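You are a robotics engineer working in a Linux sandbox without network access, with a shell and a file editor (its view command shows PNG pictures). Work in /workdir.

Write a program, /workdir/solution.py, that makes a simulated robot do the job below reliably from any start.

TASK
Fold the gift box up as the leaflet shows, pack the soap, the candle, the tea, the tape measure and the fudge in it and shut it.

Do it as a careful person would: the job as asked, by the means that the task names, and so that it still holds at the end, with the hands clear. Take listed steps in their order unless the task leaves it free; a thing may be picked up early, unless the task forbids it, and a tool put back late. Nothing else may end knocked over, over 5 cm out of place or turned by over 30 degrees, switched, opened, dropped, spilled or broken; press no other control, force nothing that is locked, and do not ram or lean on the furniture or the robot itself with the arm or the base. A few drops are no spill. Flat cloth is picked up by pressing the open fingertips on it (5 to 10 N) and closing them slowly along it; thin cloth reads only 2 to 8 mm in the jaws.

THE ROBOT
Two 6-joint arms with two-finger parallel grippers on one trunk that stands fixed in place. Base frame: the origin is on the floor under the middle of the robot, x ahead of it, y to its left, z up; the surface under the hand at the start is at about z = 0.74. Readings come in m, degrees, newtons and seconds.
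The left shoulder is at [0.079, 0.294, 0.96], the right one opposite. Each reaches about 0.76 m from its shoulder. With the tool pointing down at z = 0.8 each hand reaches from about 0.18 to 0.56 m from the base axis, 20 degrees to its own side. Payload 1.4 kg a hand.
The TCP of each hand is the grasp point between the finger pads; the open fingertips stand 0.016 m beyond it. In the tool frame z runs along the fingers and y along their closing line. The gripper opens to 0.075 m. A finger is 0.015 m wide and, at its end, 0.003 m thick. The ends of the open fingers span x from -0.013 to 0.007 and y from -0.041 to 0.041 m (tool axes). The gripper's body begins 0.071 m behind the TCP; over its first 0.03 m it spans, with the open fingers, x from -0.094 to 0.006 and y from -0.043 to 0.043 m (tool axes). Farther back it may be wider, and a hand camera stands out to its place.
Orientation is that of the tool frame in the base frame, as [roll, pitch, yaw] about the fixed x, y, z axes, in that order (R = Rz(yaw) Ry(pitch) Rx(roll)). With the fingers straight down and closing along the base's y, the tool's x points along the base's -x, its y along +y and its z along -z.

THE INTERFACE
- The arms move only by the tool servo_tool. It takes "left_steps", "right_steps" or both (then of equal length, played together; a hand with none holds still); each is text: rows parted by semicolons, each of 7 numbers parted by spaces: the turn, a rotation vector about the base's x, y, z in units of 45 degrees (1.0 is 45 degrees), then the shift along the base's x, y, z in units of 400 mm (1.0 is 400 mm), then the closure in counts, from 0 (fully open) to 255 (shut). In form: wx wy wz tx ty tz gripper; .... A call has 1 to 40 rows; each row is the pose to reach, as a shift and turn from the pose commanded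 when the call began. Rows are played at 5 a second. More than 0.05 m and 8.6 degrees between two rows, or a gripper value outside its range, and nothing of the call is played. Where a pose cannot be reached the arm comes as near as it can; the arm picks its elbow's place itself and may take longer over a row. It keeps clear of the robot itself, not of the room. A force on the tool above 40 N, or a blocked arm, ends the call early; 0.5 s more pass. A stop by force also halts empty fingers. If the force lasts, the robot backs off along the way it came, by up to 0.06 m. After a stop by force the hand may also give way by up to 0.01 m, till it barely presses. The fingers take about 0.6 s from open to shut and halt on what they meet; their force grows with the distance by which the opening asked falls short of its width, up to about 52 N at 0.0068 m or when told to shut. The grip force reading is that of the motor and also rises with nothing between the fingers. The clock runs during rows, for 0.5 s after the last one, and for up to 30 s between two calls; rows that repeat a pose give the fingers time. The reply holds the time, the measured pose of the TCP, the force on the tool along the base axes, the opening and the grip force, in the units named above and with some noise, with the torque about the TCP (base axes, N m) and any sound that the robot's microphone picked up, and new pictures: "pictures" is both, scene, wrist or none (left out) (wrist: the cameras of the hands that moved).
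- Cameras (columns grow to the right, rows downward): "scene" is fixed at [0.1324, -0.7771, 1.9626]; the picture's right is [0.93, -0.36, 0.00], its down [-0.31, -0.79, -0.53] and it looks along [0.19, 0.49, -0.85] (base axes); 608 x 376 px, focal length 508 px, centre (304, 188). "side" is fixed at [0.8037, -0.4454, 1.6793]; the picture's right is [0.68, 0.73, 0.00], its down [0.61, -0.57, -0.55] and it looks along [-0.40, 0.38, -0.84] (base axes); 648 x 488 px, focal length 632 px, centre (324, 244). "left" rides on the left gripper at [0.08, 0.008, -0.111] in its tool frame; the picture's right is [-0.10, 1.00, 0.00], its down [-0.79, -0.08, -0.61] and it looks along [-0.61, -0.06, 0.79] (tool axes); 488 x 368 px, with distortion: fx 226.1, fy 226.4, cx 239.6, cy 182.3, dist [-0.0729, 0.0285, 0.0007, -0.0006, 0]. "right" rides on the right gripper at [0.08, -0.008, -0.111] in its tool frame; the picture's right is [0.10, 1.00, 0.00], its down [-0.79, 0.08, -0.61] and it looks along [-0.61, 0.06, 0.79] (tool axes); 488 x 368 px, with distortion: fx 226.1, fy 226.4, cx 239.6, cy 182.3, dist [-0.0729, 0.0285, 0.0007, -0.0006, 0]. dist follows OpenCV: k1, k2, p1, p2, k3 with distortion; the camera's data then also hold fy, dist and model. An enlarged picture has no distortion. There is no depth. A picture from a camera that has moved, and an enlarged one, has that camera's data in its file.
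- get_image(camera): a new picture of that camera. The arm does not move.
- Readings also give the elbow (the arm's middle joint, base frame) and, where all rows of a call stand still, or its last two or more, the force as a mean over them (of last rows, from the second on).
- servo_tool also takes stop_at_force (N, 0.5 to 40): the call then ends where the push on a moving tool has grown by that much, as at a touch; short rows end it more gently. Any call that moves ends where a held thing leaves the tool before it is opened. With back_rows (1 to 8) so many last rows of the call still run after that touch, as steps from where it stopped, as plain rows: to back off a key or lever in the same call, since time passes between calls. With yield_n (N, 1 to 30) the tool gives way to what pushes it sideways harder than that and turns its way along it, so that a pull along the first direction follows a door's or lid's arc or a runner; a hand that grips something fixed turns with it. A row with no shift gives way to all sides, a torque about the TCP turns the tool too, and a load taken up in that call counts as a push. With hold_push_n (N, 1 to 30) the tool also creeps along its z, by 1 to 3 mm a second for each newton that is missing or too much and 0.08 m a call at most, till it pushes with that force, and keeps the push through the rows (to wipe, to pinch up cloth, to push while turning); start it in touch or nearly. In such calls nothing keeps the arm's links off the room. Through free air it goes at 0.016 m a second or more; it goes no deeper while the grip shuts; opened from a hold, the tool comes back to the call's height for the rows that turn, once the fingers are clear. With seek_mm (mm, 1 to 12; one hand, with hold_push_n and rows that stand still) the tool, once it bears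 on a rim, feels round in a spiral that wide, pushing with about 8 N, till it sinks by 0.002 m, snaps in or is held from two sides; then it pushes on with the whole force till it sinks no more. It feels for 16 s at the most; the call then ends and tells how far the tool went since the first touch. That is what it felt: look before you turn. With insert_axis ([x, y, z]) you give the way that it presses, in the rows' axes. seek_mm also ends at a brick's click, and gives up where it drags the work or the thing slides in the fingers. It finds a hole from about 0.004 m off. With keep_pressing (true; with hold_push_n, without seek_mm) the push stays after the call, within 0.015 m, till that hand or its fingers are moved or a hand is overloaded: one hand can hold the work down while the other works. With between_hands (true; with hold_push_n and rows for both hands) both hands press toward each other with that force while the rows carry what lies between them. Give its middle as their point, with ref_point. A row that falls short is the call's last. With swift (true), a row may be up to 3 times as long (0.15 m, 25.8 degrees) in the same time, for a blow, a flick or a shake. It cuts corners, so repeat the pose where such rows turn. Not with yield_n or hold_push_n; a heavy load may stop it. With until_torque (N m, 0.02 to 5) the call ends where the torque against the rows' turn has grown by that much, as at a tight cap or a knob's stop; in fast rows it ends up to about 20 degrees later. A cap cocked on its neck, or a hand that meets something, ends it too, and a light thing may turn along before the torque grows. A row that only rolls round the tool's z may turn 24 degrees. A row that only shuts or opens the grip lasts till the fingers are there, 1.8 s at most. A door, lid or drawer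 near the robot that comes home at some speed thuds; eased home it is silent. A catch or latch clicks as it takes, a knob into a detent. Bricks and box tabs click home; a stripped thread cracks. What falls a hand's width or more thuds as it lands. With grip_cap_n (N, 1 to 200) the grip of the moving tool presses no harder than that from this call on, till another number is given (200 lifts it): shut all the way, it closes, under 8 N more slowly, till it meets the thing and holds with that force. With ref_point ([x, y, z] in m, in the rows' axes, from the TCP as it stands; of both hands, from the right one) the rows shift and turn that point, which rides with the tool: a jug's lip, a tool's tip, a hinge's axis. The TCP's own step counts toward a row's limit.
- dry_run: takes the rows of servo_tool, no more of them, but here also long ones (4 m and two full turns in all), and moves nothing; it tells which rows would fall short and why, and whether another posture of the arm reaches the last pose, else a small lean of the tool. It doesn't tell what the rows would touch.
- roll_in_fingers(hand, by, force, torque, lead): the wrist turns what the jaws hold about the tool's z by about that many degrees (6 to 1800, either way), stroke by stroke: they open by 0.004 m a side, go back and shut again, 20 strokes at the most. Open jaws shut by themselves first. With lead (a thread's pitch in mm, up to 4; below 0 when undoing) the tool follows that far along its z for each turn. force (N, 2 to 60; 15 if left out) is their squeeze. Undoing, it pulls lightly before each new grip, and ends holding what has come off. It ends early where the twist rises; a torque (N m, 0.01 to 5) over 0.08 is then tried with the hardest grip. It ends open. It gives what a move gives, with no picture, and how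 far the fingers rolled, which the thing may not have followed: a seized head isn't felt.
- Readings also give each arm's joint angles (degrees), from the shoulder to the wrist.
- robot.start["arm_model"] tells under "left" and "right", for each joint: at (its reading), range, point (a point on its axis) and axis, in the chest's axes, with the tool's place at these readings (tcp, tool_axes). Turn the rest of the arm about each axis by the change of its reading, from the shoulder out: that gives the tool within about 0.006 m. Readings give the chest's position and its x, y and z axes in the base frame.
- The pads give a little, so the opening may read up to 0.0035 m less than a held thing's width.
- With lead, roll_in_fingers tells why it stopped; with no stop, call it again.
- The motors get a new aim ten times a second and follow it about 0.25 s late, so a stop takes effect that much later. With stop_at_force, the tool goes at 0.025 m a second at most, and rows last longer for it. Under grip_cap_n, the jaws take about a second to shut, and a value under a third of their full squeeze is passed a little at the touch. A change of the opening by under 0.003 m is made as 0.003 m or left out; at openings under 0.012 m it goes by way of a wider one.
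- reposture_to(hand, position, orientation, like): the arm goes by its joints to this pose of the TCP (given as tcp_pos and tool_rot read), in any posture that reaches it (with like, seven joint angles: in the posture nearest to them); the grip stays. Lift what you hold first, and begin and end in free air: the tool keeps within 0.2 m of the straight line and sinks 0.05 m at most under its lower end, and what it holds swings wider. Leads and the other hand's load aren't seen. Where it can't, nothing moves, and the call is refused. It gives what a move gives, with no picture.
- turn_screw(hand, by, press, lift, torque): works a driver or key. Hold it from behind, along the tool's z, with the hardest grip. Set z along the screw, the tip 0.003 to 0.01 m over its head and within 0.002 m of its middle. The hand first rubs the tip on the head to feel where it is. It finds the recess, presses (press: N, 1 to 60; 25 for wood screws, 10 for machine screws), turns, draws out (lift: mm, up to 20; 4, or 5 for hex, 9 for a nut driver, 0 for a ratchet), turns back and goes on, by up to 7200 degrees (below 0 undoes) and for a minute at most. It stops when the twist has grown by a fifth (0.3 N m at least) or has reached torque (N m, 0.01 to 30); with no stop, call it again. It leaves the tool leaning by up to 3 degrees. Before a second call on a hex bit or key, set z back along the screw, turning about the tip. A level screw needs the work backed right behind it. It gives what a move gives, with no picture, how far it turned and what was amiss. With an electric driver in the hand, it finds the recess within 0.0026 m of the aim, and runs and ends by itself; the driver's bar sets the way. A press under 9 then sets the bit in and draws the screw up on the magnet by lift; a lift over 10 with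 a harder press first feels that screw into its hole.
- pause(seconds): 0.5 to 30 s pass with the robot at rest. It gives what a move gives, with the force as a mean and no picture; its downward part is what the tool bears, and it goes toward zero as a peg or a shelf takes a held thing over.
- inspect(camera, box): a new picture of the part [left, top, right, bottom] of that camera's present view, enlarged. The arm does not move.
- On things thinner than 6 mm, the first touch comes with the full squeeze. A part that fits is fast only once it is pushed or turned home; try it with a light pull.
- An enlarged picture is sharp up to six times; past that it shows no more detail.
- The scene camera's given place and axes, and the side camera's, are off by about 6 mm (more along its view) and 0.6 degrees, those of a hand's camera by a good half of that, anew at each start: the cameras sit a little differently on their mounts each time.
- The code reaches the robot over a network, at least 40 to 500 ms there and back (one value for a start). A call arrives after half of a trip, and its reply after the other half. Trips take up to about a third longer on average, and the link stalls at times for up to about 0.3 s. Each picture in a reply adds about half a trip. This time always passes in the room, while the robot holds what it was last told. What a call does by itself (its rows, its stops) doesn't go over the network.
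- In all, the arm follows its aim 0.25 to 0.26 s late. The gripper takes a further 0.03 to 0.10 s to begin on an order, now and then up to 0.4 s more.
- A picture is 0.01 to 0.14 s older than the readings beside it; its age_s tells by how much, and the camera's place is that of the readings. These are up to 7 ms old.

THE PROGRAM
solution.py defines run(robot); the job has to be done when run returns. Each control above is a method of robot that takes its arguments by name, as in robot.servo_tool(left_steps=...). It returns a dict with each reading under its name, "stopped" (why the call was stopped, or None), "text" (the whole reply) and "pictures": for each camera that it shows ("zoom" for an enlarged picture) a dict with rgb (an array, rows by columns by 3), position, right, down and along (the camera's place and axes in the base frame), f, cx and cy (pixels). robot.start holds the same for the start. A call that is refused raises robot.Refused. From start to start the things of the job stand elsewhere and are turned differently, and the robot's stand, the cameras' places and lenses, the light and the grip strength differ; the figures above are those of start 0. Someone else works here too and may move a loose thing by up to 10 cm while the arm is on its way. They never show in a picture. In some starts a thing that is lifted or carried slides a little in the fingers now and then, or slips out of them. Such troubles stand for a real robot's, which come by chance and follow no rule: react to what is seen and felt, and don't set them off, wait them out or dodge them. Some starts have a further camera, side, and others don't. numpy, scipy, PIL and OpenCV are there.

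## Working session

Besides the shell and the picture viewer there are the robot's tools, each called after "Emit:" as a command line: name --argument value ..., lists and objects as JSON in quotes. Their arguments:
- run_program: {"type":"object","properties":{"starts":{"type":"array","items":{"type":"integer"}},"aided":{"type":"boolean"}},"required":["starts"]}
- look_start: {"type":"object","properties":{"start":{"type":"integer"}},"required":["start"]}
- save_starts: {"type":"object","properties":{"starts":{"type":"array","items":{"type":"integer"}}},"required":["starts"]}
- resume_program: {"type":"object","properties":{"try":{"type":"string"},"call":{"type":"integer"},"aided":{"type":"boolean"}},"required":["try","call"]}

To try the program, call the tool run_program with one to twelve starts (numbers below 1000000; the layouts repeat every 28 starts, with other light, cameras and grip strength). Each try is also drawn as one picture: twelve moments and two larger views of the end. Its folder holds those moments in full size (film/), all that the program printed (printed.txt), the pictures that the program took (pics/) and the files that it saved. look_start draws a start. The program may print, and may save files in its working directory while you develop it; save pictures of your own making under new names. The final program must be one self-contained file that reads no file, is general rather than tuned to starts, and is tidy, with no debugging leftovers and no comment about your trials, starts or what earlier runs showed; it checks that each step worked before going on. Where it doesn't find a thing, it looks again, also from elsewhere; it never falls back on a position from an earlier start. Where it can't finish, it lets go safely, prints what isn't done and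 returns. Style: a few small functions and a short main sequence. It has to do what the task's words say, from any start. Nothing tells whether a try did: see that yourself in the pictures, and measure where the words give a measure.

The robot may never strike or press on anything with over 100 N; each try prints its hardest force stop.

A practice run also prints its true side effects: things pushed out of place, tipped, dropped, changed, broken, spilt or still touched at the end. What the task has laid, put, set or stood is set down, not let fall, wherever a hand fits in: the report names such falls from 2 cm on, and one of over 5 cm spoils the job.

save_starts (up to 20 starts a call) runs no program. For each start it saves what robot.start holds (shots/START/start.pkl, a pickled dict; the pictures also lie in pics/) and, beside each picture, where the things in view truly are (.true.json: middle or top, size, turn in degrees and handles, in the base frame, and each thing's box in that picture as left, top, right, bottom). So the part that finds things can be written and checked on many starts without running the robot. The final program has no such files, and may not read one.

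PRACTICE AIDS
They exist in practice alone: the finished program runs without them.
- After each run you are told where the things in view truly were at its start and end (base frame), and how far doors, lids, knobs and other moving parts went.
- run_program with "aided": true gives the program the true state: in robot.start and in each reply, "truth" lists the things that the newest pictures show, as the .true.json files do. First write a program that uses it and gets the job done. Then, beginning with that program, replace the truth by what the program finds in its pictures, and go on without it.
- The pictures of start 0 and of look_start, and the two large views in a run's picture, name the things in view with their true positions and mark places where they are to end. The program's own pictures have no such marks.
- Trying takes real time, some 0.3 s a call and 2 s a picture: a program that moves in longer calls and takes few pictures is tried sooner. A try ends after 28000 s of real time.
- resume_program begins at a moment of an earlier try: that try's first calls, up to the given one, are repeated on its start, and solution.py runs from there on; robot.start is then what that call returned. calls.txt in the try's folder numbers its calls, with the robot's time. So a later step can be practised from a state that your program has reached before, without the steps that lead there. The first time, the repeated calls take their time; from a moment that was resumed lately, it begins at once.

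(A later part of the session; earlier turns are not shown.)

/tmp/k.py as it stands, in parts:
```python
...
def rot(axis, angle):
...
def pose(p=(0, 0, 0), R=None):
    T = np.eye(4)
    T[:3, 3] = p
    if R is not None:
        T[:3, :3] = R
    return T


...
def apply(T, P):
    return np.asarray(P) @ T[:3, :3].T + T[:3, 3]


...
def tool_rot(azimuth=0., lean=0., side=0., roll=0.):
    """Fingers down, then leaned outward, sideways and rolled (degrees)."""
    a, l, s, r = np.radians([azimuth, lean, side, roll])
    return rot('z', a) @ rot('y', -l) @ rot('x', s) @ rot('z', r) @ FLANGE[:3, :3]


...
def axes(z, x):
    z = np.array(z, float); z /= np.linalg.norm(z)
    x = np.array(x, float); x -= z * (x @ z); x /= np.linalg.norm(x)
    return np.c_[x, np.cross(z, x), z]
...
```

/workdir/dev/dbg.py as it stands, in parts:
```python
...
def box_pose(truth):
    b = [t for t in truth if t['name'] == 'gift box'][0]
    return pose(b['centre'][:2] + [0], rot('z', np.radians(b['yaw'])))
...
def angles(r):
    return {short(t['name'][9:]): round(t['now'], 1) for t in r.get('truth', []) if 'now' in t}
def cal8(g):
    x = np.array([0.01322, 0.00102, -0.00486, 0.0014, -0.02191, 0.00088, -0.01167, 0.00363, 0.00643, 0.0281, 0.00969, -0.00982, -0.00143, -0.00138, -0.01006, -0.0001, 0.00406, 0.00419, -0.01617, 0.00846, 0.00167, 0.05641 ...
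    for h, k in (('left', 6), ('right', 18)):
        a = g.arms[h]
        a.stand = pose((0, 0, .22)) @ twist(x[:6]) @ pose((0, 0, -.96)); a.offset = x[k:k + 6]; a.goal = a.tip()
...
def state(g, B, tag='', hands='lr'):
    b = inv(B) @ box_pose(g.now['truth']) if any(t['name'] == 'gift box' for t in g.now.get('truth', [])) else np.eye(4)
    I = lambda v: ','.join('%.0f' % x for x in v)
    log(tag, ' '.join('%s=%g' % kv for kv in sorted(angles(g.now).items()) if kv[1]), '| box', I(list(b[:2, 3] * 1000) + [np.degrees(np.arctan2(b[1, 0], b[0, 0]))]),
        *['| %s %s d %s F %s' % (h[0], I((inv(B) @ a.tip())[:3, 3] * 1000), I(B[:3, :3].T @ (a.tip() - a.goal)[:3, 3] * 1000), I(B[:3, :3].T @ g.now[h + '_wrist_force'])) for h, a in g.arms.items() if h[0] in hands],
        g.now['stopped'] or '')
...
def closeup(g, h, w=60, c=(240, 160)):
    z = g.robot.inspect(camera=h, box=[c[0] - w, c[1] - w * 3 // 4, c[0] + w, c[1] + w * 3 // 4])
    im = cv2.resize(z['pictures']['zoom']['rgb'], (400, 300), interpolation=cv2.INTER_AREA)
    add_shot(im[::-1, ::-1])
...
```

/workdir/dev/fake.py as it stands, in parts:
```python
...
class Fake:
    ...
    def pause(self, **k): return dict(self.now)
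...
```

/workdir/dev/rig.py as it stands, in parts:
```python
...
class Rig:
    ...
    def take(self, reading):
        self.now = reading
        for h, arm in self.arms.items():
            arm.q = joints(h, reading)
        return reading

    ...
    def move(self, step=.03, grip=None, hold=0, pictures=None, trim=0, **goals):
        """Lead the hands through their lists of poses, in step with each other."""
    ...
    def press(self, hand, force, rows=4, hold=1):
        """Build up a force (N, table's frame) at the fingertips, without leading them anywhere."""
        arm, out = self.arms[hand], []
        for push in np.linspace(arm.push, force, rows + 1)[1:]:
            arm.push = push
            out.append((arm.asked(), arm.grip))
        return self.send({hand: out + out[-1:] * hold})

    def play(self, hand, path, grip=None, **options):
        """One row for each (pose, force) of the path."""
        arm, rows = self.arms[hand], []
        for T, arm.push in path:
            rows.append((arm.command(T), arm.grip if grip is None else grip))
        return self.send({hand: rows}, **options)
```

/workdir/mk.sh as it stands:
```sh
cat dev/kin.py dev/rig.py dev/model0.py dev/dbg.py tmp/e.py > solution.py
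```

```bash
cd /workdir; d=$(ls -d runs/* | tail -1); cat $d/out.txt; cp $d/sheet.png tmp/a.png
```

```text
pin  | box 0,0,-0 | l -16,-52,7 d 4,-2,1 F -2,-2,21 | r 104,240,149 d 0,-0,-1 F -1,-1,1 
lean 20 N=4 top 30 da 10  | box 0,0,1 | r 148,71,2 d 2,1,2 F 1,1,6 
   in  | box 0,0,1 | r 146,73,2 d 8,3,2 F 9,1,7 
   up  | box 0,0,1 | r 116,61,32 d -15,-9,5 F 1,0,-1 
   off  | box 0,0,1 | r 148,67,40 d -3,-3,3 F -1,-1,-1 
lean 20 N=4 top 60 da 10  | box 0,0,0 | r 149,70,2 d 3,-0,2 F 2,0,6 
   in  | box 0,0,0 | r 147,72,2 d 9,2,2 F 9,0,10 
   up  | box 0,0,0 | r 111,70,43 d -1,0,-3 F 1,-0,-1 
   off  | box 0,0,0 | r 120,66,67 d -4,-4,2 F -1,-1,-1 
lean 20 N=6 top 90 da 15  | box 0,0,0 | r 149,72,2 d 3,2,2 F 2,0,6 
   in  | box 0,0,0 | r 135,70,3 d -3,0,3 F 8,1,5 
   up RS=1.1 | box 0,0,0 | r 106,78,38 d 19,8,-14 F 2,2,0 
   off RS=1.1 | box 0,0,0 | r 87,64,78 d 0,-6,3 F 0,-1,0 
lean 5 N=5 top 60 da 15 RS=1.1 | box 0,0,0 | r 148,68,2 d 2,-2,2 F 0,1,5 
   in RS=1 | box 0,0,0 | r 135,69,2 d -3,-1,2 F 7,1,4 
  NOTE right hand out of reach, approached as far as the arm can: row 1 (row 1: the arm would meet the other arm; short by 0.016 m and 1.0 degrees)
   up RS=1.3 | box 0,0,0 | r 134,70,3 d 0,0,0 F 5,1,-2 
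  NOTE right hand out of reach, approached as far as the arm can: row 1 (row 1: the arm would meet the other arm; short by 0.034 m and 1.0 degrees)
   off RS=1.4 | box 0,0,0 | r 134,71,3 d 0,0,0 F 5,1,-2 
lean 20 N=5 top 60 da 6 RS=0.8 | box 0,0,0 | r 114,58,16 d -32,-12,16 F -1,-0,2 
   in RS=0.8 | box 0,0,0 | r 91,49,23 d -47,-21,23 F 1,1,1 
   up RS=0.8 | box 0,0,0 | r 80,55,55 d -32,-15,9 F -0,0,-1 
   off RS=0.8 | box 0,0,0 | r 85,51,83 d -39,-19,18 F -1,-1,0 
wait RS=0.8 | box 0,0,0 | r 91,56,81 d -33,-14,16 F -1,-1,-0 
wait RS=0.8 | box 0,0,0 | r 92,56,81 d -32,-14,16 F -1,-1,0 
```

View /workdir/tmp/a.png

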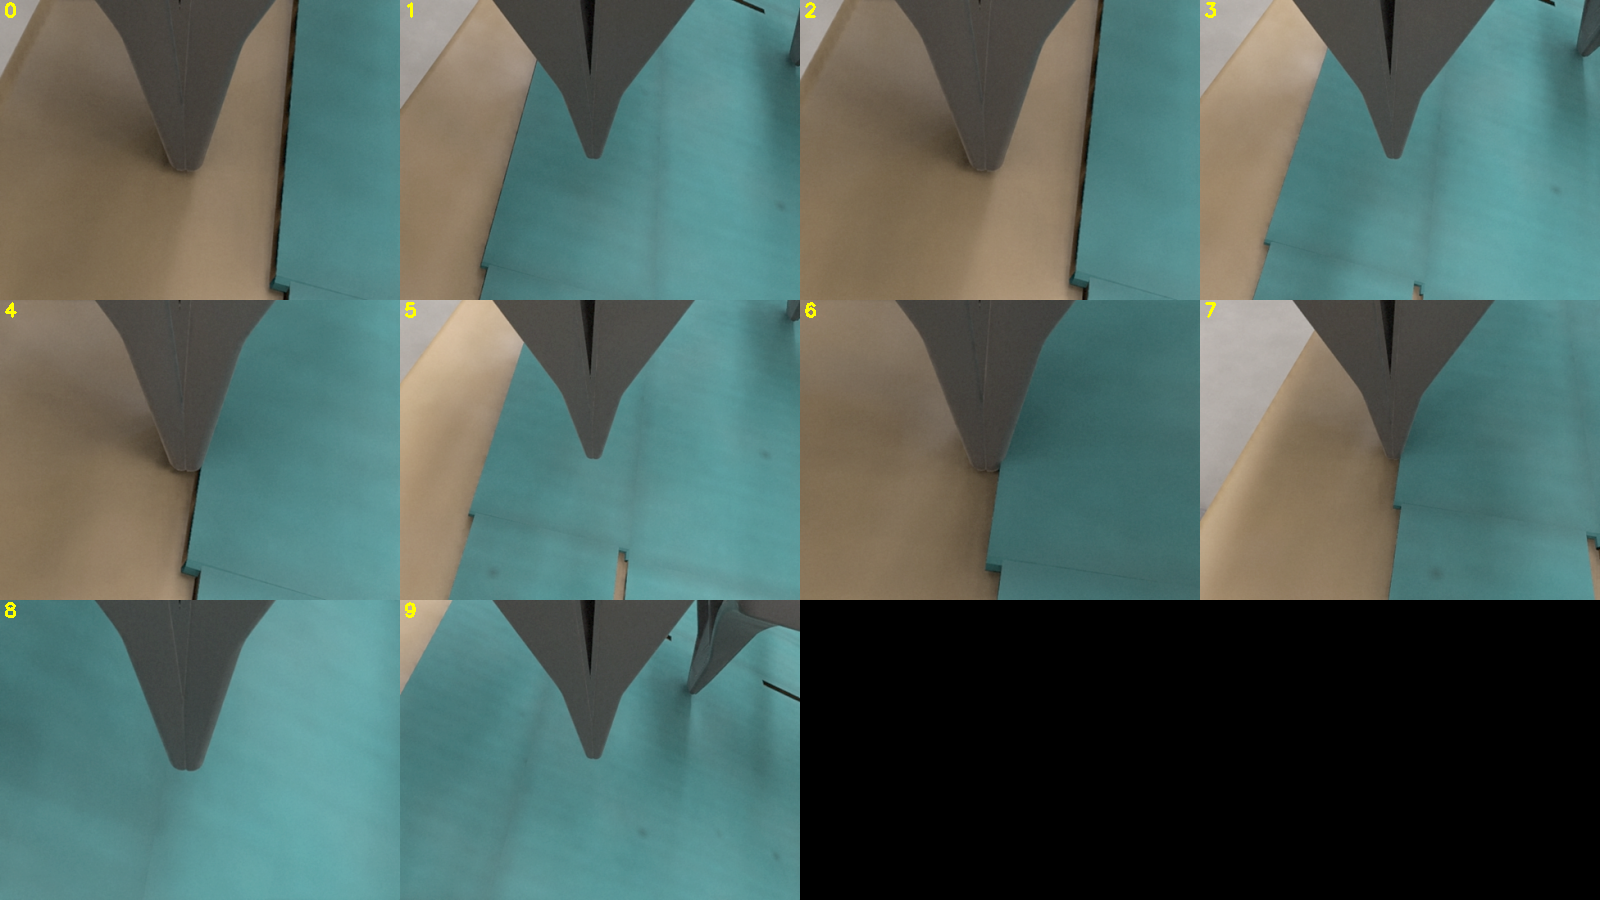

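```bash
cd /workdir; cat > tmp/e.py <<'E'
def run(robot):
    g = Rig(robot); cal8(g)
    B = box_pose(robot.start['truth'])
    L, R = g.arms['left'], g.arms['right']
    def P(x, y, z, M): return pose(apply(B, np.array([x, y, z]) / 1000), M)
    Mp = B[:3, :3] @ axes((-.2, .2, -1), (0, -1, 0))
    g.move(right=pose((.4, -.45, .15), tool_rot(-20, 10)))
    g.move(left=P(30, -40, 40, Mp), grip=0, hold=1, pictures='scene')
    g.move(left=P(30, -40, 6, Mp), step=.006, hold=1)
    g.press('left', (0, 0, -15)); state(g, B, 'pin')
    for lean, grip, N, steps in ((62, 0, 3, (30,)), (62, 0, 7, (10, 20, 30, 40)), (8, 0, 3, (5, 10, 20, 30)), (30, 0, 3, (5, 10, 20, 30)), (40, 255, 3, (5, 10, 20, 30))):
        s = np.radians(lean)
        B = box_pose(g.now['truth'])
        Ml = B[:3, :3] @ rot('z', -.4 * (lean > 35)) @ axes((0, -np.sin(s), -np.cos(s)), (1, 0, 0))
        off = 38.5 * (B[:3, :3].T @ Ml)[:, 1]; off *= np.sign(off[2]) * (grip == 0)
        Q = lambda y, z: P(35 + off[0], y + off[1], z + off[2], Ml)
        A = lambda a, r=241: Q(115 + r * np.cos(np.radians(a)), r * np.sin(np.radians(a)))
        c = (240, 160) if grip else (179, 153); y0 = 363
        g.move(right=Q(y0, 40), grip=grip)
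        g.move(right=Q(y0, 12), step=.006)
        g.move(right=Q(y0, 1), step=.003, hold=1)
        g.move(right=Q(y0 - 9, 1), step=.002)
        g.press('right', B[:3, :3] @ (0, -N, -.5)); state(g, B, 'lean %d grip %d N %d' % (lean, grip, N), 'r'); closeup(g, 'right', 25, c)
        a0 = 0
        for a1 in steps:
            g.play('right', [(A(a), B[:3, :3] @ (0, -N * np.cos(np.radians(a)), -N * np.sin(np.radians(a)))) for a in np.arange(a0 + 5, a1 + 1, 5)], pictures='wrist')
            a0 = a1; state(g, B, '   up %d' % a1, 'r')
            if angles(g.now).get('LID', 0) < 1: break
            closeup(g, 'right', 25, c)
        R.push = np.zeros(3)
        g.move(right=A(a0, 275), step=.01, hold=1, pictures='scene'); state(g, B, 'released', 'r')
        if angles(g.now).get('LID', 0) > 2: break
E
sh mk.sh; python3 dev/fake.py 8
```

```text
ok 39
```

Emit:
run_program --starts '[8]' --aided true

```text
start 8: the program ran to its end; ended at 77 s after 56 calls; force stops 0; side effects: gift box is still touched; picture: runs/018_start8/film.png
truly, at the start (base frame, m): gift box middle [0.424, 0.001, 0.741], turned -173.0 degrees; soap middle [0.319, 0.248, 0.75], turned 177.0 degrees; gift box inside top [0.424, -0.001, 0.743], turned -173.0 degrees; candle middle [0.412, 0.268, 0.75], turned 73.0 degrees; tea middle [0.542, 0.242, 0.75], turned -84.0 degrees; tape measure middle [0.35, -0.38, 0.749], turned 42.0 degrees; fudge middle [0.391, -0.501, 0.75], turned 57.0 degrees; gift box right lid wing middle [0.353, -0.241, 0.741], turned to 0.0 degrees (shut 90.0, open 0.0); gift box right back ear middle [0.329, -0.128, 0.741], turned to 0.0 degrees (shut 90.0, open 0.0); gift box lid middle [0.453, -0.224, 0.741], turned to 0.0 degrees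 (shut 90.0, open 0.0); gift box back wall middle [0.439, -0.114, 0.741], turned to -0.0 degrees (shut 90.0, open 0.0); gift box right side middle [0.313, -0.013, 0.741], turned to 0.0 degrees (shut 90.0, open 0.0); gift box lid flap middle [0.467, -0.33, 0.741], turned to 0.0 degrees (shut 90.0, open 0.0); gift box left lid wing middle [0.554, -0.214, 0.741], turned to 0.0 degrees (shut 90.0, open 0.0); gift box left back ear middle [0.549, -0.099, 0.741], turned to 0.0 degrees (shut 90.0, open 0.0); gift box left side middle [0.534, 0.016, 0.741], turned to 0.0 degrees (shut 90.0, open 0.0)
truly, at the end (base frame, m): gift box middle [0.423, 0.001, 0.741], turned -173.0 degrees; soap middle [0.319, 0.248, 0.75], turned 177.0 degrees; gift box inside top [0.423, 0.0, 0.743], turned -173.0 degrees; candle middle [0.412, 0.268, 0.75], turned 73.0 degrees; tea middle [0.542, 0.242, 0.75], turned -84.0 degrees; tape measure middle [0.35, -0.38, 0.749], turned 42.0 degrees; fudge middle [0.391, -0.501, 0.75], turned 57.0 degrees; gift box lid flap middle [0.467, -0.33, 0.742], turned to -0.0 degrees (shut 90.0, open 0.0); gift box front wall middle [0.408, 0.117, 0.742], turned to 0.1 degrees (shut 90.0, open 0.0); gift box right side middle [0.313, -0.013, 0.741], turned to 0.1 degrees (shut 90.0, open 0.0); gift box wall top middle [0.404, 0.144, 0.742], turned to -0.0 degrees (shut 90.0, open 0.0); gift box right front ear middle [0.298, 0.103, 0.742], turned to 0.1 degrees (shut 90.0, open 0.0); gift box inner wall middle [0.401, 0.172, 0.742], turned to -0.0 degrees (shut 90.0, open 0.0); gift box left side middle [0.533, 0.016, 0.742], turned to -0.0 degrees (shut 90.0, open 0.0); gift box left front ear middle [0.518, 0.132, 0.742], turned to 0.0 degrees (shut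 90.0, open 0.0); gift box back wall middle [0.438, -0.114, 0.742], turned to 0.0 degrees (shut 90.0, open 0.0)
truly, parts that move: gift box right lid wing turns from 90 (shut) to 0 (open) degrees: 0 at the start, 0 to 0.2 on the way, 0.2 at the end; gift box right back ear turns from 90 (shut) to 0 (open) degrees: 0 at the start, 0 to 0 on the way, 0 at the end; gift box lid turns from 90 (shut) to 0 (open) degrees: 0 at the start, -0.1 to 11.2 on the way, -0.1 at the end; gift box back wall turns from 90 (shut) to 0 (open) degrees: -0 at the start, -0 to 0.1 on the way, 0 at the end; gift box right side turns from 90 (shut) to 0 (open) degrees: 0 at the start, 0 to 0.1 on the way, 0.1 at the end; gift box lid flap turns from 90 (shut) to 0 (open) degrees: 0 at the start, 0 to 3 on the way, -0 at the end; gift box left lid wing turns from 90 (shut) to 0 (open) degrees: 0 at the start, 0 to 0 on the way, 0 at the end; gift box left back ear turns from 90 (shut) to 0 (open) degrees: 0 at the start, 0 to 0 on the way, 0 at the end
```

```bash
cd /workdir; d=$(ls -d runs/* | tail -1); cat $d/out.txt; cp $d/sheet.png tmp/a.png
```

```text
pin  | box 0,0,-0 | l 32,-43,8 d 2,-3,2 F -1,-2,21 | r 76,448,150 d -2,3,-0 F 1,-1,0 
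lean 62 grip 0 N 3  | box 0,0,1 | r 27,341,34 d -1,3,-1 F -0,3,-1 
   up 30 LF=0.1 | box 0,0,1 | r 32,302,154 d 4,-5,-1 F -1,2,0 
released  | box 0,0,1 | r 27,336,171 d -1,-0,-0 F 2,-3,-0 
lean 62 grip 0 N 7  | box 0,0,0 | r 28,339,34 d -0,1,-1 F -0,8,-1 
   up 10 LF=1.5 LID=5.9 | box 0,0,0 | r 28,336,73 d -0,0,-3 F -1,7,0 
   up 20 LF=2.9 LID=11.1 | box 1,-0,-1 | r 29,326,111 d 1,1,-5 F -2,6,-0 
   up 30 FW=0.1 LF=0.9 RS=0.1 | box 1,-0,-1 | r 37,294,151 d 9,-13,-3 F -1,2,-1 
released FW=0.1 RS=0.1 | box 1,-0,-1 | r 29,336,172 d 1,-0,1 F 2,-2,0 
lean 8 grip 0 N 3 FW=0.1 LF=0.8 RS=0.1 | box 0,0,-0 | r 36,317,6 d 1,1,-0 F -1,3,-0 
   up 5 FW=0.1 LF=0.8 LID=2.7 RS=0.1 | box 0,0,-0 | r 36,315,27 d 1,-2,1 F 1,1,-1 
   up 10 FW=0.1 LF=0.8 LID=5 RS=0.1 | box 0,0,-0 | r 35,314,46 d 0,-0,-1 F 1,2,1 
   up 20 FW=0.1 LF=1.6 LID=10.7 RS=0.1 | box 0,0,-0 | r 35,303,88 d -0,0,0 F 1,2,-0 
   up 30 FW=0.1 LF=0.8 LID=-0.1 RFE=0.1 RS=0.1 | box 0,0,-0 | r 33,273,125 d -2,-13,-1 F -0,-1,-0 
released BW=0.1 FW=0.1 LF=0.8 RFE=0.1 RS=0.1 | box 0,0,-0 | r 35,316,140 d 0,1,-3 F 2,-1,-1 
lean 30 grip 0 N 3 FW=0.1 LF=0.8 LID=-0.1 RFE=0.1 RS=0.1 | box 0,0,-0 | r 34,321,20 d -1,1,-0 F -1,4,-1 
   up 5 FW=0.1 LF=0.8 LID=1 RFE=0.1 RS=0.1 | box 0,0,-0 | r 33,320,39 d -2,-2,-1 F 1,-0,1 
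   up 10 FW=0.1 LF=0.8 LID=-0.1 RFE=0.1 RLW=0.2 RS=0.1 | box 0,0,-0 | r 34,308,65 d -1,-11,4 F 0,0,0 
released FW=0.1 LF=0.8 LID=-0.1 RFE=0.1 RS=0.1 | box 0,0,-0 | r 35,354,66 d 0,1,-1 F 3,-1,-0 
lean 40 grip 255 N 3 FW=0.1 LID=-0.1 RFE=0.1 RLW=0.2 RS=0.1 | box 0,0,-0 | r 33,357,2 d -2,3,1 F -1,4,-1 
   up 5 FW=0.1 LID=-0.1 RFE=0.1 RLW=0.2 RS=0.1 | box 0,0,-0 | r 37,346,24 d 2,-9,3 F 0,-1,-1 
released FW=0.1 RFE=0.1 RS=0.1 | box 0,0,-0 | r 33,390,22 d -2,1,-2 F 3,-2,1 
```

View /workdir/tmp/a.png

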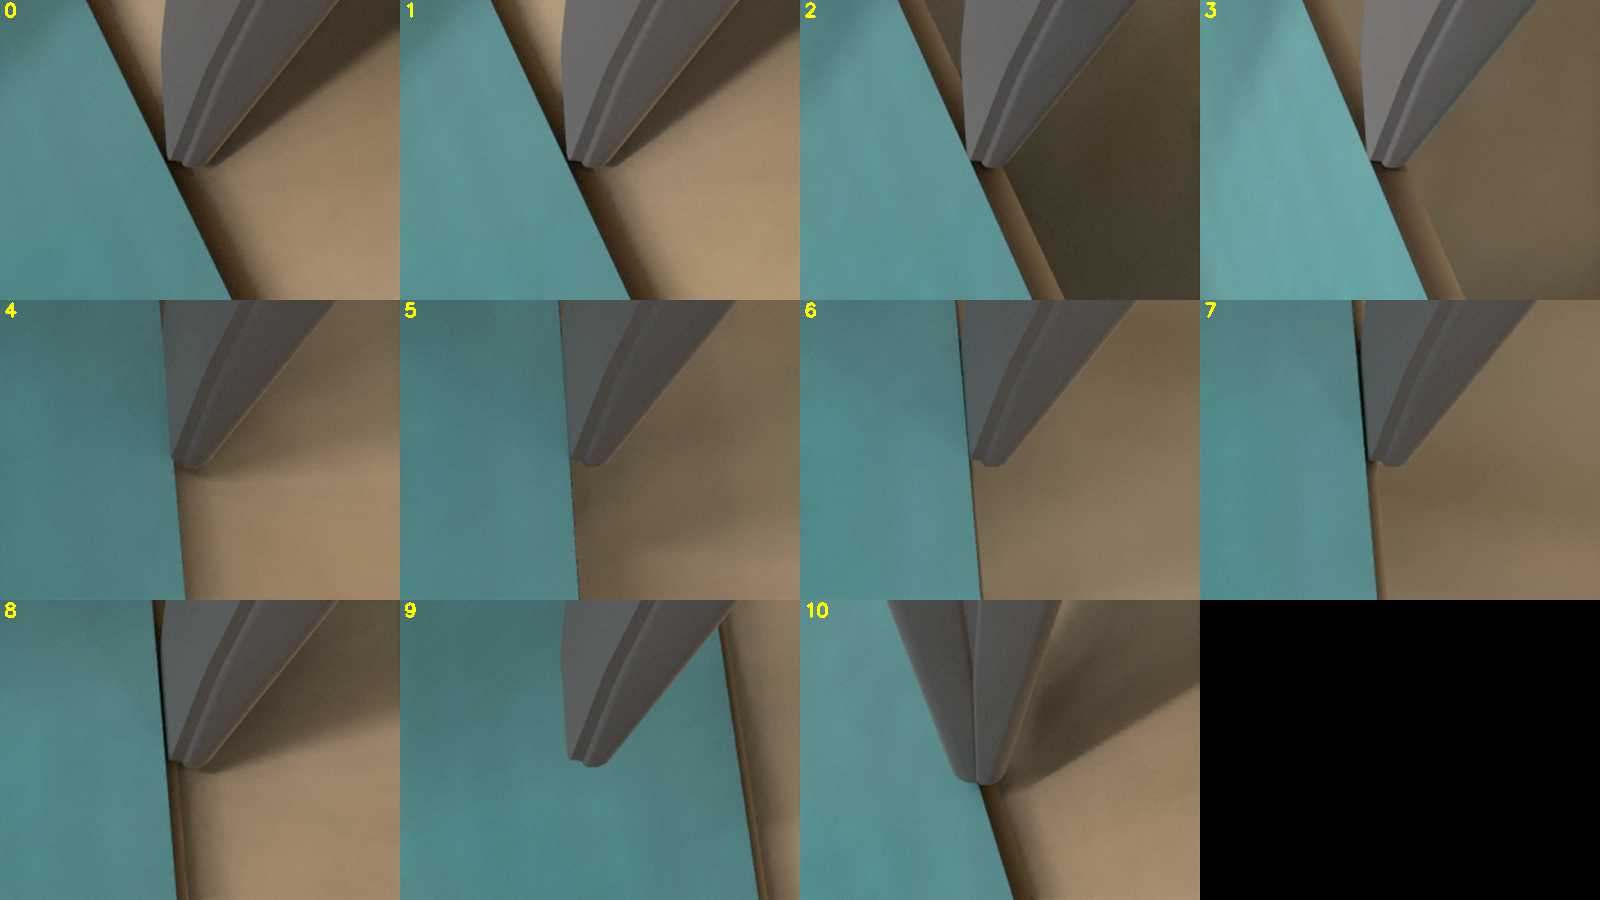

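```bash
cd /workdir; cat > tmp/e.py <<'E'
def run(robot):
    g = Rig(robot); cal8(g)
    B = box_pose(robot.start['truth'])
    L, R = g.arms['left'], g.arms['right']
    def P(x, y, z, M): return pose(apply(B, np.array([x, y, z]) / 1000), M)
    Mp = B[:3, :3] @ axes((-.2, .5, -1), (0, -1, 0))
    g.move(right=pose((.4, -.45, .15), tool_rot(-20, 10)))
    g.move(left=P(10, -60, 40, Mp), grip=0, hold=1, pictures='scene')
    g.move(left=P(10, -60, 6, Mp), step=.006, hold=1)
    g.press('left', (0, 0, -15)); state(g, B, 'pin')
    for lean, grip, N, steps in ((8, 0, 4, (10, 16, 18, 20, 21, 22, 23, 24, 25, 26, 28, 30, 35, 40, 50)),):
        s = np.radians(lean)
        B = box_pose(g.now['truth'])
        Ml = B[:3, :3] @ rot('z', -.4 * (lean > 35)) @ axes((0, -np.sin(s), -np.cos(s)), (1, 0, 0))
        off = 38.5 * (B[:3, :3].T @ Ml)[:, 1]; off *= np.sign(off[2]) * (grip == 0)
        Q = lambda y, z: P(35 + off[0], y + off[1], z + off[2], Ml)
        A = lambda a, r=241: Q(115 + r * np.cos(np.radians(a)), r * np.sin(np.radians(a)))
        c = (240, 160) if grip else (179, 153); y0 = 363
        g.move(right=Q(y0, 40), grip=grip)
        g.move(right=Q(y0, 12), step=.006)
        g.move(right=Q(y0, 1), step=.003, hold=1)
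        g.move(right=Q(y0 - 9, 1), step=.002)
        g.press('right', B[:3, :3] @ (0, -N, -.5)); state(g, B, 'lean %d grip %d N %d' % (lean, grip, N), 'r')
        a0 = 0
        for a1 in steps:
            g.play('right', [(A(a), B[:3, :3] @ (0, -N * np.cos(np.radians(a)), -N * np.sin(np.radians(a)))) for a in np.arange(a0 + 1, a1 + 1, 1)], pictures='both')
            a0 = a1; state(g, B, '   up %d' % a1, 'r')
            if angles(g.now).get('LID', 0) < 1: break
            if a1 > 19: closeup(g, 'right', 25, c)
        R.push = np.zeros(3)
        g.move(right=A(a0, 275), step=.01, hold=1, pictures='scene'); state(g, B, 'released', 'r')
    s = np.radians(8); N = 4
    Ml = B[:3, :3] @ axes((-np.sin(s), -.3, -np.cos(s)), (0, 1, 0))
    off = 38.5 * (B[:3, :3].T @ Ml)[:, 1]; off *= np.sign(off[2])
    Q = lambda x, z: P(x + off[0], 80 + off[1], z + off[2], Ml)
    g.move(right=Q(145, 60)); g.move(right=Q(145, 12), step=.01); g.move(right=Q(145, 1), step=.003, hold=1); g.move(right=Q(136, 1), step=.002)
    g.press('right', B[:3, :3] @ (-N, 0, -.5)); state(g, B, 'RS', 'r'); closeup(g, 'right', 25, (302, 160))
    for a in np.radians([3, 6, 9, 12, 16, 20, 25, 30, 40, 50]):
        g.play('right', [(Q(86.5 + 50 * np.cos(a), 1.5 + 50 * np.sin(a)), B[:3, :3] @ (-N * np.cos(a), 0, -N * np.sin(a)))], pictures='wrist'); state(g, B, '   up %.0f' % np.degrees(a), 'r'); closeup(g, 'right', 25, (302, 160))
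        if a > .2 and angles(g.now).get('RS', 0) < 2: break
    R.push = np.zeros(3)
    g.move(right=Q(86.5 + 75 * np.cos(a), 75 * np.sin(a)), pictures='scene'); state(g, B, '   off', 'r')
E
sh mk.sh; python3 dev/fake.py 8
```

```text
ok 21
```

Emit:
run_program --starts '[8]' --aided true

```text
start 8: the program ran to its end; ended at 54 s after 43 calls; force stops 0; side effects: gift box is still touched; picture: runs/019_start8/film.png
truly, at the start (base frame, m): gift box middle [0.424, 0.001, 0.741], turned -173.0 degrees; soap middle [0.319, 0.248, 0.75], turned 177.0 degrees; gift box inside top [0.424, -0.001, 0.743], turned -173.0 degrees; candle middle [0.412, 0.268, 0.75], turned 73.0 degrees; tea middle [0.542, 0.242, 0.75], turned -84.0 degrees; tape measure middle [0.35, -0.38, 0.749], turned 42.0 degrees; fudge middle [0.391, -0.501, 0.75], turned 57.0 degrees; gift box right lid wing middle [0.353, -0.241, 0.741], turned to 0.0 degrees (shut 90.0, open 0.0); gift box right back ear middle [0.329, -0.128, 0.741], turned to 0.0 degrees (shut 90.0, open 0.0); gift box lid middle [0.453, -0.224, 0.741], turned to 0.0 degrees (shut 90.0, open 0.0); gift box back wall middle [0.439, -0.114, 0.741], turned to -0.0 degrees (shut 90.0, open 0.0); gift box right side middle [0.313, -0.013, 0.741], turned to 0.0 degrees (shut 90.0, open 0.0); gift box lid flap middle [0.467, -0.33, 0.741], turned to 0.0 degrees (shut 90.0, open 0.0); gift box left lid wing middle [0.554, -0.214, 0.741], turned to 0.0 degrees (shut 90.0, open 0.0); gift box left back ear middle [0.549, -0.099, 0.741], turned to 0.0 degrees (shut 90.0, open 0.0); gift box left side middle [0.534, 0.016, 0.741], turned to 0.0 degrees (shut 90.0, open 0.0)
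truly, at the end (base frame, m): gift box middle [0.424, 0.001, 0.741], turned -172.0 degrees; soap middle [0.319, 0.248, 0.75], turned 177.0 degrees; gift box inside top [0.424, -0.001, 0.743], turned -172.0 degrees; candle middle [0.412, 0.268, 0.75], turned 73.0 degrees; tea middle [0.542, 0.242, 0.75], turned -84.0 degrees; tape measure middle [0.35, -0.38, 0.749], turned 42.0 degrees; fudge middle [0.391, -0.501, 0.75], turned 57.0 degrees; gift box right back ear middle [0.33, -0.129, 0.742], turned to 0.0 degrees (shut 90.0, open 0.0); gift box front wall middle [0.408, 0.116, 0.742], turned to 0.2 degrees (shut 90.0, open 0.0); gift box wall top middle [0.404, 0.143, 0.742], turned to -0.0 degrees (shut 90.0, open 0.0); gift box right side middle [0.314, -0.015, 0.742], turned to 1.1 degrees (shut 90.0, open 0.0); gift box inner wall middle [0.401, 0.171, 0.742], turned to -0.0 degrees (shut 90.0, open 0.0); gift box right front ear middle [0.298, 0.102, 0.742], turned to 0.2 degrees (shut 90.0, open 0.0); gift box back wall middle [0.44, -0.115, 0.742], turned to 0.3 degrees (shut 90.0, open 0.0); gift box left front ear middle [0.518, 0.132, 0.742], turned to 0.1 degrees (shut 90.0, open 0.0); gift box left side middle [0.534, 0.016, 0.742], turned to 0.0 degrees (shut 90.0, open 0.0)
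truly, parts that move: gift box right lid wing turns from 90 (shut) to 0 (open) degrees: 0 at the start, 0 to 0 on the way, 0 at the end; gift box right back ear turns from 90 (shut) to 0 (open) degrees: 0 at the start, 0 to 0 on the way, 0 at the end; gift box lid turns from 90 (shut) to 0 (open) degrees: 0 at the start, -0.6 to 14.4 on the way, -0.6 at the end; gift box back wall turns from 90 (shut) to 0 (open) degrees: -0 at the start, -0 to 0.5 on the way, 0.3 at the end; gift box right side turns from 90 (shut) to 0 (open) degrees: 0 at the start, 0 to 2.2 on the way, 1.1 at the end; gift box lid flap turns from 90 (shut) to 0 (open) degrees: 0 at the start, 0 to 2.6 on the way, 0.8 at the end; gift box left lid wing turns from 90 (shut) to 0 (open) degrees: 0 at the start, 0 to 0 on the way, 0 at the end; gift box left back ear turns from 90 (shut) to 0 (open) degrees: 0 at the start, 0 to 0 on the way, 0 at the end
```

```bash
cd /workdir; d=$(ls -d runs/* | tail -1); cat $d/out.txt; cp $d/sheet.png tmp/a.png
```

```text
pin  | box 0,1,1 | l 16,-63,6 d 6,-3,0 F -2,-1,22 | r 78,447,149 d -0,2,-1 F 2,-2,-1 
lean 8 grip 0 N 4  | box 0,0,0 | r 34,315,6 d -1,-1,-0 F -2,4,-0 
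   up 10 LF=0.3 LID=5.5 | box 0,0,0 | r 34,312,47 d -1,-2,0 F 0,3,-1 
   up 16 LF=1.1 LID=8.7 | box 0,0,0 | r 34,307,71 d -1,-2,-0 F 1,5,-1 
   up 18 LF=1.4 LID=9.7 | box 0,0,0 | r 33,305,79 d -2,-1,-1 F 0,4,0 
   up 20 LF=1.7 LID=10.9 | box 0,0,0 | r 34,302,87 d -1,-1,-0 F 0,4,-1 
   up 21 LF=1.8 LID=11.4 | box 0,0,0 | r 34,301,91 d -1,-1,-1 F 1,4,-0 
   up 22 LF=2.1 LID=12.2 | box 0,0,0 | r 33,299,95 d -2,-1,-0 F -0,5,1 
   up 23 LF=2.3 LID=12.8 | box 0,0,0 | r 33,297,99 d -2,-2,-1 F -1,4,0 
   up 24 LF=2.3 LID=13.1 | box 0,0,0 | r 33,297,103 d -2,-1,-1 F -0,4,-1 
   up 25 LF=2.4 LID=13.6 | box 0,0,0 | r 33,295,105 d -2,-0,-2 F 1,3,0 
   up 26 LF=2.6 LID=14.2 | box 0,0,0 | r 33,293,110 d -2,-0,-1 F -0,4,0 
   up 28 FW=0.2 LF=0.8 LFE=0.1 LID=-0.6 RFE=0.2 | box 0,0,0 | r 38,270,117 d 3,-19,-1 F 0,0,-1 
released FW=0.2 LF=0.8 LFE=0.1 LID=-0.6 RFE=0.2 | box 0,0,0 | r 36,320,133 d 1,-0,-1 F 3,-0,-0 
RS BW=0.3 FW=0.2 LFE=0.1 RFE=0.2 RS=0.2 | box -0,-1,0 | r 96,79,9 d -2,-1,3 F 3,-1,-0 
   up 3 BW=0.3 FW=0.2 LFE=0.1 RFE=0.2 RS=0.2 | box -0,-1,0 | r 96,79,10 d -3,-1,0 F 3,1,-2 
   up 6 BW=0.3 FW=0.2 LFE=0.1 RFE=0.2 RS=2.1 | box -0,-1,0 | r 96,80,11 d -2,-0,-1 F 4,1,-3 
   up 9 BW=0.3 FW=0.2 LFE=0.1 RFE=0.2 RS=1.1 | box -0,-1,0 | r 88,78,17 d -10,-2,3 F 1,-1,-1 
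   up 12 BW=0.3 FW=0.2 LFE=0.1 RFE=0.2 RS=1.1 | box -0,-1,0 | r 73,72,26 d -24,-8,9 F 0,-0,-0 
   off BW=0.3 FW=0.2 LFE=0.1 RFE=0.2 RS=1.1 | box -0,-1,0 | r 117,80,18 d -5,0,-3 F -1,-0,-2 
```

View /workdir/tmp/a.png

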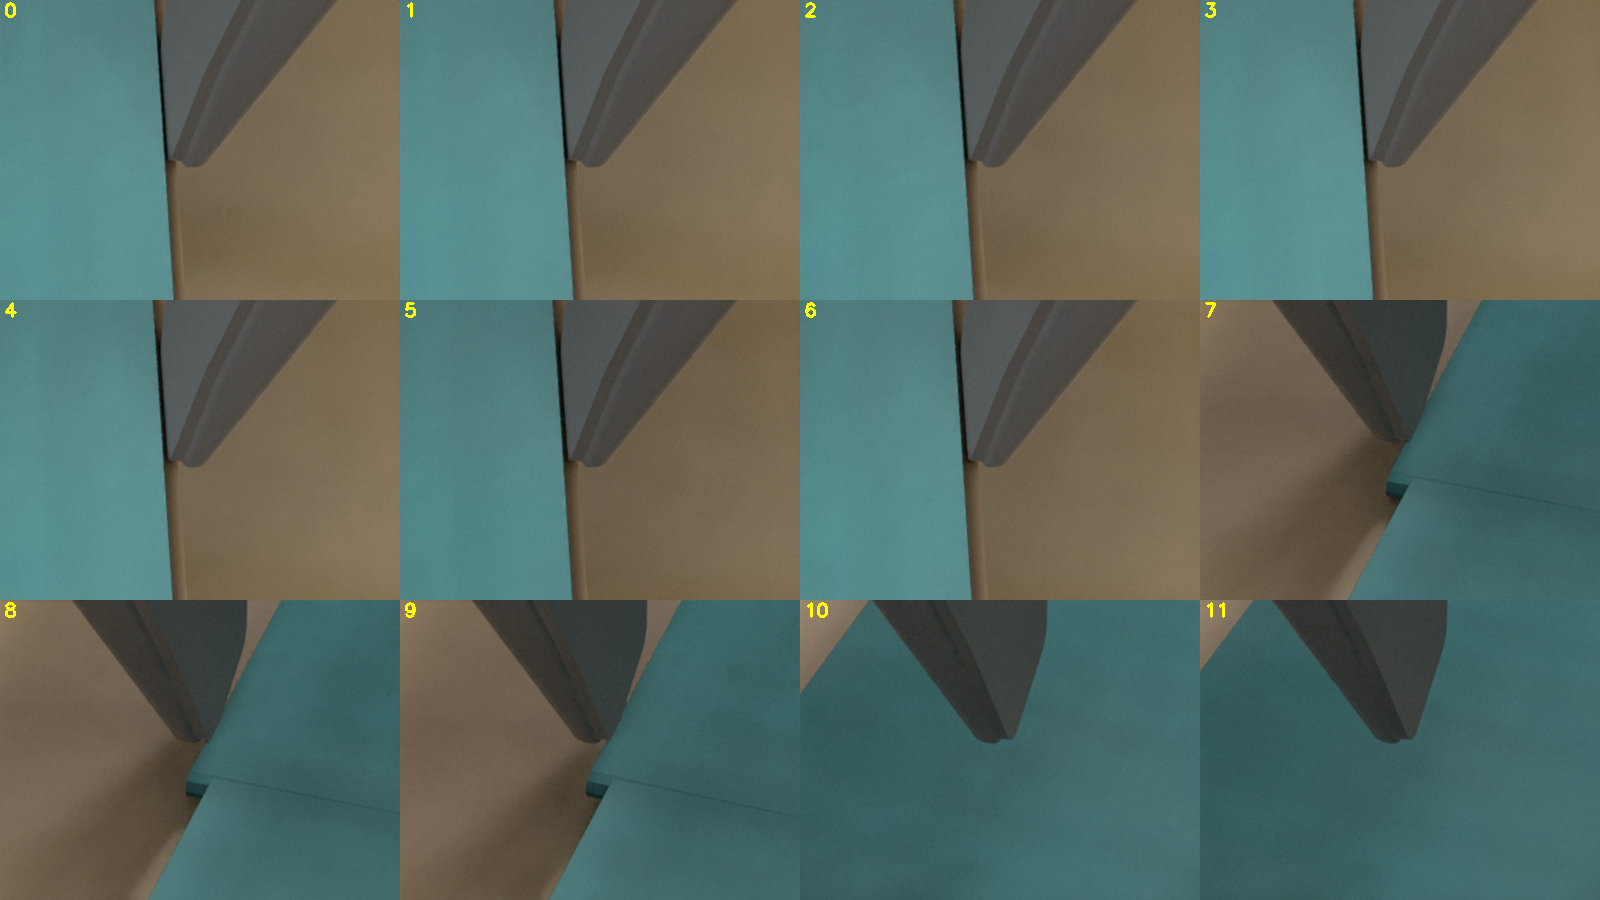

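```bash
cd /workdir; cat > tmp/e.py <<'E'
def run(robot):
    g = Rig(robot); cal8(g)
    B = box_pose(robot.start['truth'])
    L, R = g.arms['left'], g.arms['right']
    def P(x, y, z, M): return pose(apply(B, np.array([x, y, z]) / 1000), M)
    Mp = B[:3, :3] @ axes((-.1, -.4, -1), (1, 0, 0))
    g.move(left=pose((.33, .25, .15), tool_rot(0, 0)))
    g.move(right=P(90, 70, 40, Mp), grip=255, hold=1, pictures='scene')
    g.move(right=P(90, 70, 6, Mp), step=.006, hold=1)
    g.press('right', (0, 0, -20)); state(g, B, 'pin')
    for N, k in ((4, .5), (8, .5), (8, 0)):
        B = box_pose(g.now['truth'])
        def Q(y, z, lean):
            s = np.radians(lean)
            Ml = B[:3, :3] @ axes((0, np.sin(s), -np.cos(s)), (1, 0, 0))
            off = 38.5 * (B[:3, :3].T @ Ml)[:, 1]; off *= np.sign(off[1])
            return P(108 + off[0], y + off[1], z + off[2], Ml)
        c = (302, 160)
        g.move(left=Q(-159, 40, 8), grip=0); g.move(left=Q(-159, 12, 8), step=.01); g.move(left=Q(-159, 1, 8), step=.003, hold=1); g.move(left=Q(-151, 1, 8), step=.002)
        g.press('left', B[:3, :3] @ (0, N, -.5)); state(g, B, 'N %d k %g' % (N, k), 'l'); closeup(g, 'left', 25, c)
        a0 = 0
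        for a1 in (4, 8, 12, 16, 20, 28, 36, 44, 52, 60, 72, 84):
            g.play('left', [(Q(-88 - 63 * np.cos(a), 1.5 + 63 * np.sin(a), 8 - k * np.degrees(a)), B[:3, :3] @ (0, N * np.cos(a), -N * np.sin(a))) for a in np.radians(np.arange(a0 + 2, a1 + 1, 2))], pictures='wrist')
            a0 = a1; state(g, B, '   up %d' % a1, 'l')
            if a1 > 10 and angles(g.now).get('RFE', 0) < a1 / 4: break
            if a1 in (12, 28, 44, 60): closeup(g, 'left', 25, c)
        L.push = np.zeros(3); a = np.radians(a0)
        g.move(left=Q(-88 - 90 * np.cos(a), 90 * np.sin(a) + 5, 8 - k * a0), pictures='wrist'); state(g, B, '   off', 'l')
        if angles(g.now).get('RFE', 0) > 6: break
    for k in range(2):
        g.take(robot.pause(seconds=5)); state(g, B, 'wait', 'l')
E
sh mk.sh; python3 dev/fake.py 8
```

```text
ok 31
```

Emit:
run_program --starts '[8]' --aided true

```text
start 8: the program ran to its end; ended at 57 s after 39 calls; force stops 0; side effects: gift box right side is still touched; gift box right front ear is still touched; picture: runs/020_start8/film.png
truly, at the start (base frame, m): gift box middle [0.424, 0.001, 0.741], turned -173.0 degrees; soap middle [0.319, 0.248, 0.75], turned 177.0 degrees; gift box inside top [0.424, -0.001, 0.743], turned -173.0 degrees; candle middle [0.412, 0.268, 0.75], turned 73.0 degrees; tea middle [0.542, 0.242, 0.75], turned -84.0 degrees; tape measure middle [0.35, -0.38, 0.749], turned 42.0 degrees; fudge middle [0.391, -0.501, 0.75], turned 57.0 degrees; gift box right lid wing middle [0.353, -0.241, 0.741], turned to 0.0 degrees (shut 90.0, open 0.0); gift box right back ear middle [0.329, -0.128, 0.741], turned to 0.0 degrees (shut 90.0, open 0.0); gift box lid middle [0.453, -0.224, 0.741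], turned to 0.0 degrees (shut 90.0, open 0.0); gift box back wall middle [0.439, -0.114, 0.741], turned to -0.0 degrees (shut 90.0, open 0.0); gift box right side middle [0.313, -0.013, 0.741], turned to 0.0 degrees (shut 90.0, open 0.0); gift box lid flap middle [0.467, -0.33, 0.741], turned to 0.0 degrees (shut 90.0, open 0.0); gift box left lid wing middle [0.554, -0.214, 0.741], turned to 0.0 degrees (shut 90.0, open 0.0); gift box left back ear middle [0.549, -0.099, 0.741], turned to 0.0 degrees (shut 90.0, open 0.0); gift box left side middle [0.534, 0.016, 0.741], turned to 0.0 degrees (shut 90.0, open 0.0)
truly, at the end (base frame, m): gift box middle [0.423, 0.001, 0.741], turned -173.0 degrees; soap middle [0.319, 0.248, 0.75], turned 177.0 degrees; gift box inside top [0.424, -0.001, 0.743], turned -173.0 degrees; candle middle [0.412, 0.268, 0.75], turned 73.0 degrees; tea middle [0.542, 0.242, 0.75], turned -84.0 degrees; tape measure middle [0.35, -0.38, 0.749], turned 42.0 degrees; fudge middle [0.391, -0.501, 0.75], turned 57.0 degrees; gift box right front ear middle [0.3, 0.09, 0.766], turned to 55.9 degrees (shut 90.0, open 0.0); gift box right back ear middle [0.329, -0.128, 0.742], turned to 0.3 degrees (shut 90.0, open 0.0); gift box right side middle [0.313, -0.014, 0.741], turned to 0.0 degrees (shut 90.0, open 0.0); gift box back wall middle [0.439, -0.115, 0.741], turned to 0.1 degrees (shut 90.0, open 0.0); gift box front wall middle [0.408, 0.116, 0.742], turned to -0.0 degrees (shut 90.0, open 0.0); gift box wall top middle [0.405, 0.144, 0.742], turned to -0.0 degrees (shut 90.0, open 0.0); gift box inner wall middle [0.401, 0.171, 0.742], turned to -0.0 degrees (shut 90.0, open 0.0); gift box right lid wing middle [0.353, -0.241, 0.742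], turned to 0.0 degrees (shut 90.0, open 0.0); gift box lid middle [0.453, -0.225, 0.742], turned to -0.1 degrees (shut 90.0, open 0.0)
truly, parts that move: gift box right lid wing turns from 90 (shut) to 0 (open) degrees: 0 at the start, 0 to 0 on the way, 0 at the end; gift box right back ear turns from 90 (shut) to 0 (open) degrees: 0 at the start, 0 to 0.3 on the way, 0.3 at the end; gift box lid turns from 90 (shut) to 0 (open) degrees: 0 at the start, -0.1 to 0 on the way, -0.1 at the end; gift box back wall turns from 90 (shut) to 0 (open) degrees: -0 at the start, -0 to 0.1 on the way, 0.1 at the end; gift box right side turns from 90 (shut) to 0 (open) degrees: 0 at the start, 0 to 0 on the way, 0 at the end; gift box lid flap turns from 90 (shut) to 0 (open) degrees: 0 at the start, 0 to 0 on the way, 0 at the end; gift box left lid wing turns from 90 (shut) to 0 (open) degrees: 0 at the start, 0 to 0 on the way, 0 at the end; gift box left back ear turns from 90 (shut) to 0 (open) degrees: 0 at the start, 0 to 0 on the way, 0 at the end
```

```bash
cd /workdir; d=$(ls -d runs/* | tail -1); cat $d/out.txt; cp $d/sheet.png tmp/a.png
```

```text
pin BW=0.1 RBE=0.1 | box 0,0,-0 | l 63,-256,149 d -0,2,-1 F 2,-1,-1 | r 96,71,-1 d 6,1,-7 F -2,-0,20 
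N 4 k 0.5 BW=0.1 LID=-0.1 RBE=0.2 | box 0,0,-0 | l 106,-108,7 d -2,5,1 F 1,-4,1 
   up 4 BW=0.1 LID=-0.1 RBE=0.2 RFE=2.5 | box 0,0,-0 | l 106,-109,9 d -2,4,-1 F 1,-4,1 
   up 8 BW=0.1 LID=-0.1 RBE=0.2 RFE=0.2 | box 0,0,-0 | l 103,-100,15 d -5,12,3 F 1,-1,1 
   up 12 BW=0.1 LID=-0.1 RBE=0.2 RFE=0.2 | box 0,0,-0 | l 98,-87,19 d -10,24,3 F 1,-2,0 
   off BW=0.1 LID=-0.1 RBE=0.2 RFE=0.2 | box 0,0,-0 | l 106,-138,27 d -2,-1,2 F -1,1,-1 
N 8 k 0.5 BW=0.1 LID=-0.1 RBE=0.3 RFE=0.2 | box 0,0,-0 | l 106,-107,6 d -2,5,0 F 1,-8,0 
   up 4 BW=0.1 LID=-0.1 RBE=0.3 RFE=3.6 | box 0,0,-0 | l 107,-107,9 d -1,6,-1 F 1,-9,0 
   up 8 BW=0.1 LID=-0.1 RBE=0.3 RFE=8.8 | box 0,0,-0 | l 107,-106,13 d -1,6,0 F 1,-8,1 
   up 12 BW=0.1 LID=-0.1 RBE=0.3 RFE=12.4 | box 0,0,-0 | l 107,-106,15 d -1,5,-1 F 1,-8,1 
   up 16 BW=0.1 LID=-0.1 RBE=0.3 RFE=17.3 | box 0,0,-0 | l 107,-105,19 d -1,5,0 F 1,-9,1 
   up 20 BW=0.1 LID=-0.1 RBE=0.3 RFE=19.2 | box 0,0,1 | l 107,-104,20 d -1,5,-2 F 2,-9,1 
   up 28 BW=0.1 LID=-0.1 RBE=0.3 RFE=27.5 | box 0,0,1 | l 107,-100,24 d -1,5,-3 F 1,-9,3 
   up 36 BW=0.1 LID=-0.1 RBE=0.3 RFE=35.1 | box 0,0,1 | l 107,-97,28 d -1,4,-4 F 1,-8,2 
   up 44 BW=0.1 LID=-0.1 RBE=0.3 RFE=43.4 | box 0,0,1 | l 107,-92,32 d -1,4,-4 F 2,-6,4 
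   up 52 BW=0.1 LID=-0.1 RBE=0.3 RFE=48.4 | box 0,0,1 | l 107,-89,33 d -1,1,-7 F 2,-7,4 
   up 60 BW=0.1 LID=-0.1 RBE=0.3 RFE=55.1 | box 0,0,-0 | l 107,-84,34 d -1,-1,-7 F 1,-6,5 
  NOTE left hand out of reach, approached as far as the arm can: row 3 (row 3: the arm would meet the other arm; short by 0.004 m and 4.0 degrees)
   up 72 BW=0.1 LID=-0.1 RBE=0.3 RFE=55.2 | box 1,-0,-0 | l 108,-84,34 d 0,0,0 F 1,-7,4 
  NOTE left hand out of reach, approached as far as the arm can: row 1 (row 1: the arm would meet the other arm; short by 0.044 m and 4.0 degrees)
   up 84 BW=0.1 LID=-0.1 RBE=0.3 RFE=55.3 | box 1,-0,-0 | l 108,-84,34 d 0,0,0 F 1,-7,4 
  NOTE left hand out of reach, approached as far as the arm can: row 1 (row 1: the arm would meet the other arm; short by 0.018 m and 8.0 degrees)
   off BW=0.1 LID=-0.1 RBE=0.3 RFE=55.3 | box 1,-0,-0 | l 107,-84,34 d 0,0,0 F 1,-6,5 
wait BW=0.1 LID=-0.1 RBE=0.3 RFE=55.6 | box 1,-0,-0 | l 107,-84,34 d -0,-0,-0 F 2,-6,5 
wait BW=0.1 LID=-0.1 RBE=0.3 RFE=55.9 | box 1,-0,-0 | l 108,-83,35 d 0,0,0 F 1,-6,4 
```

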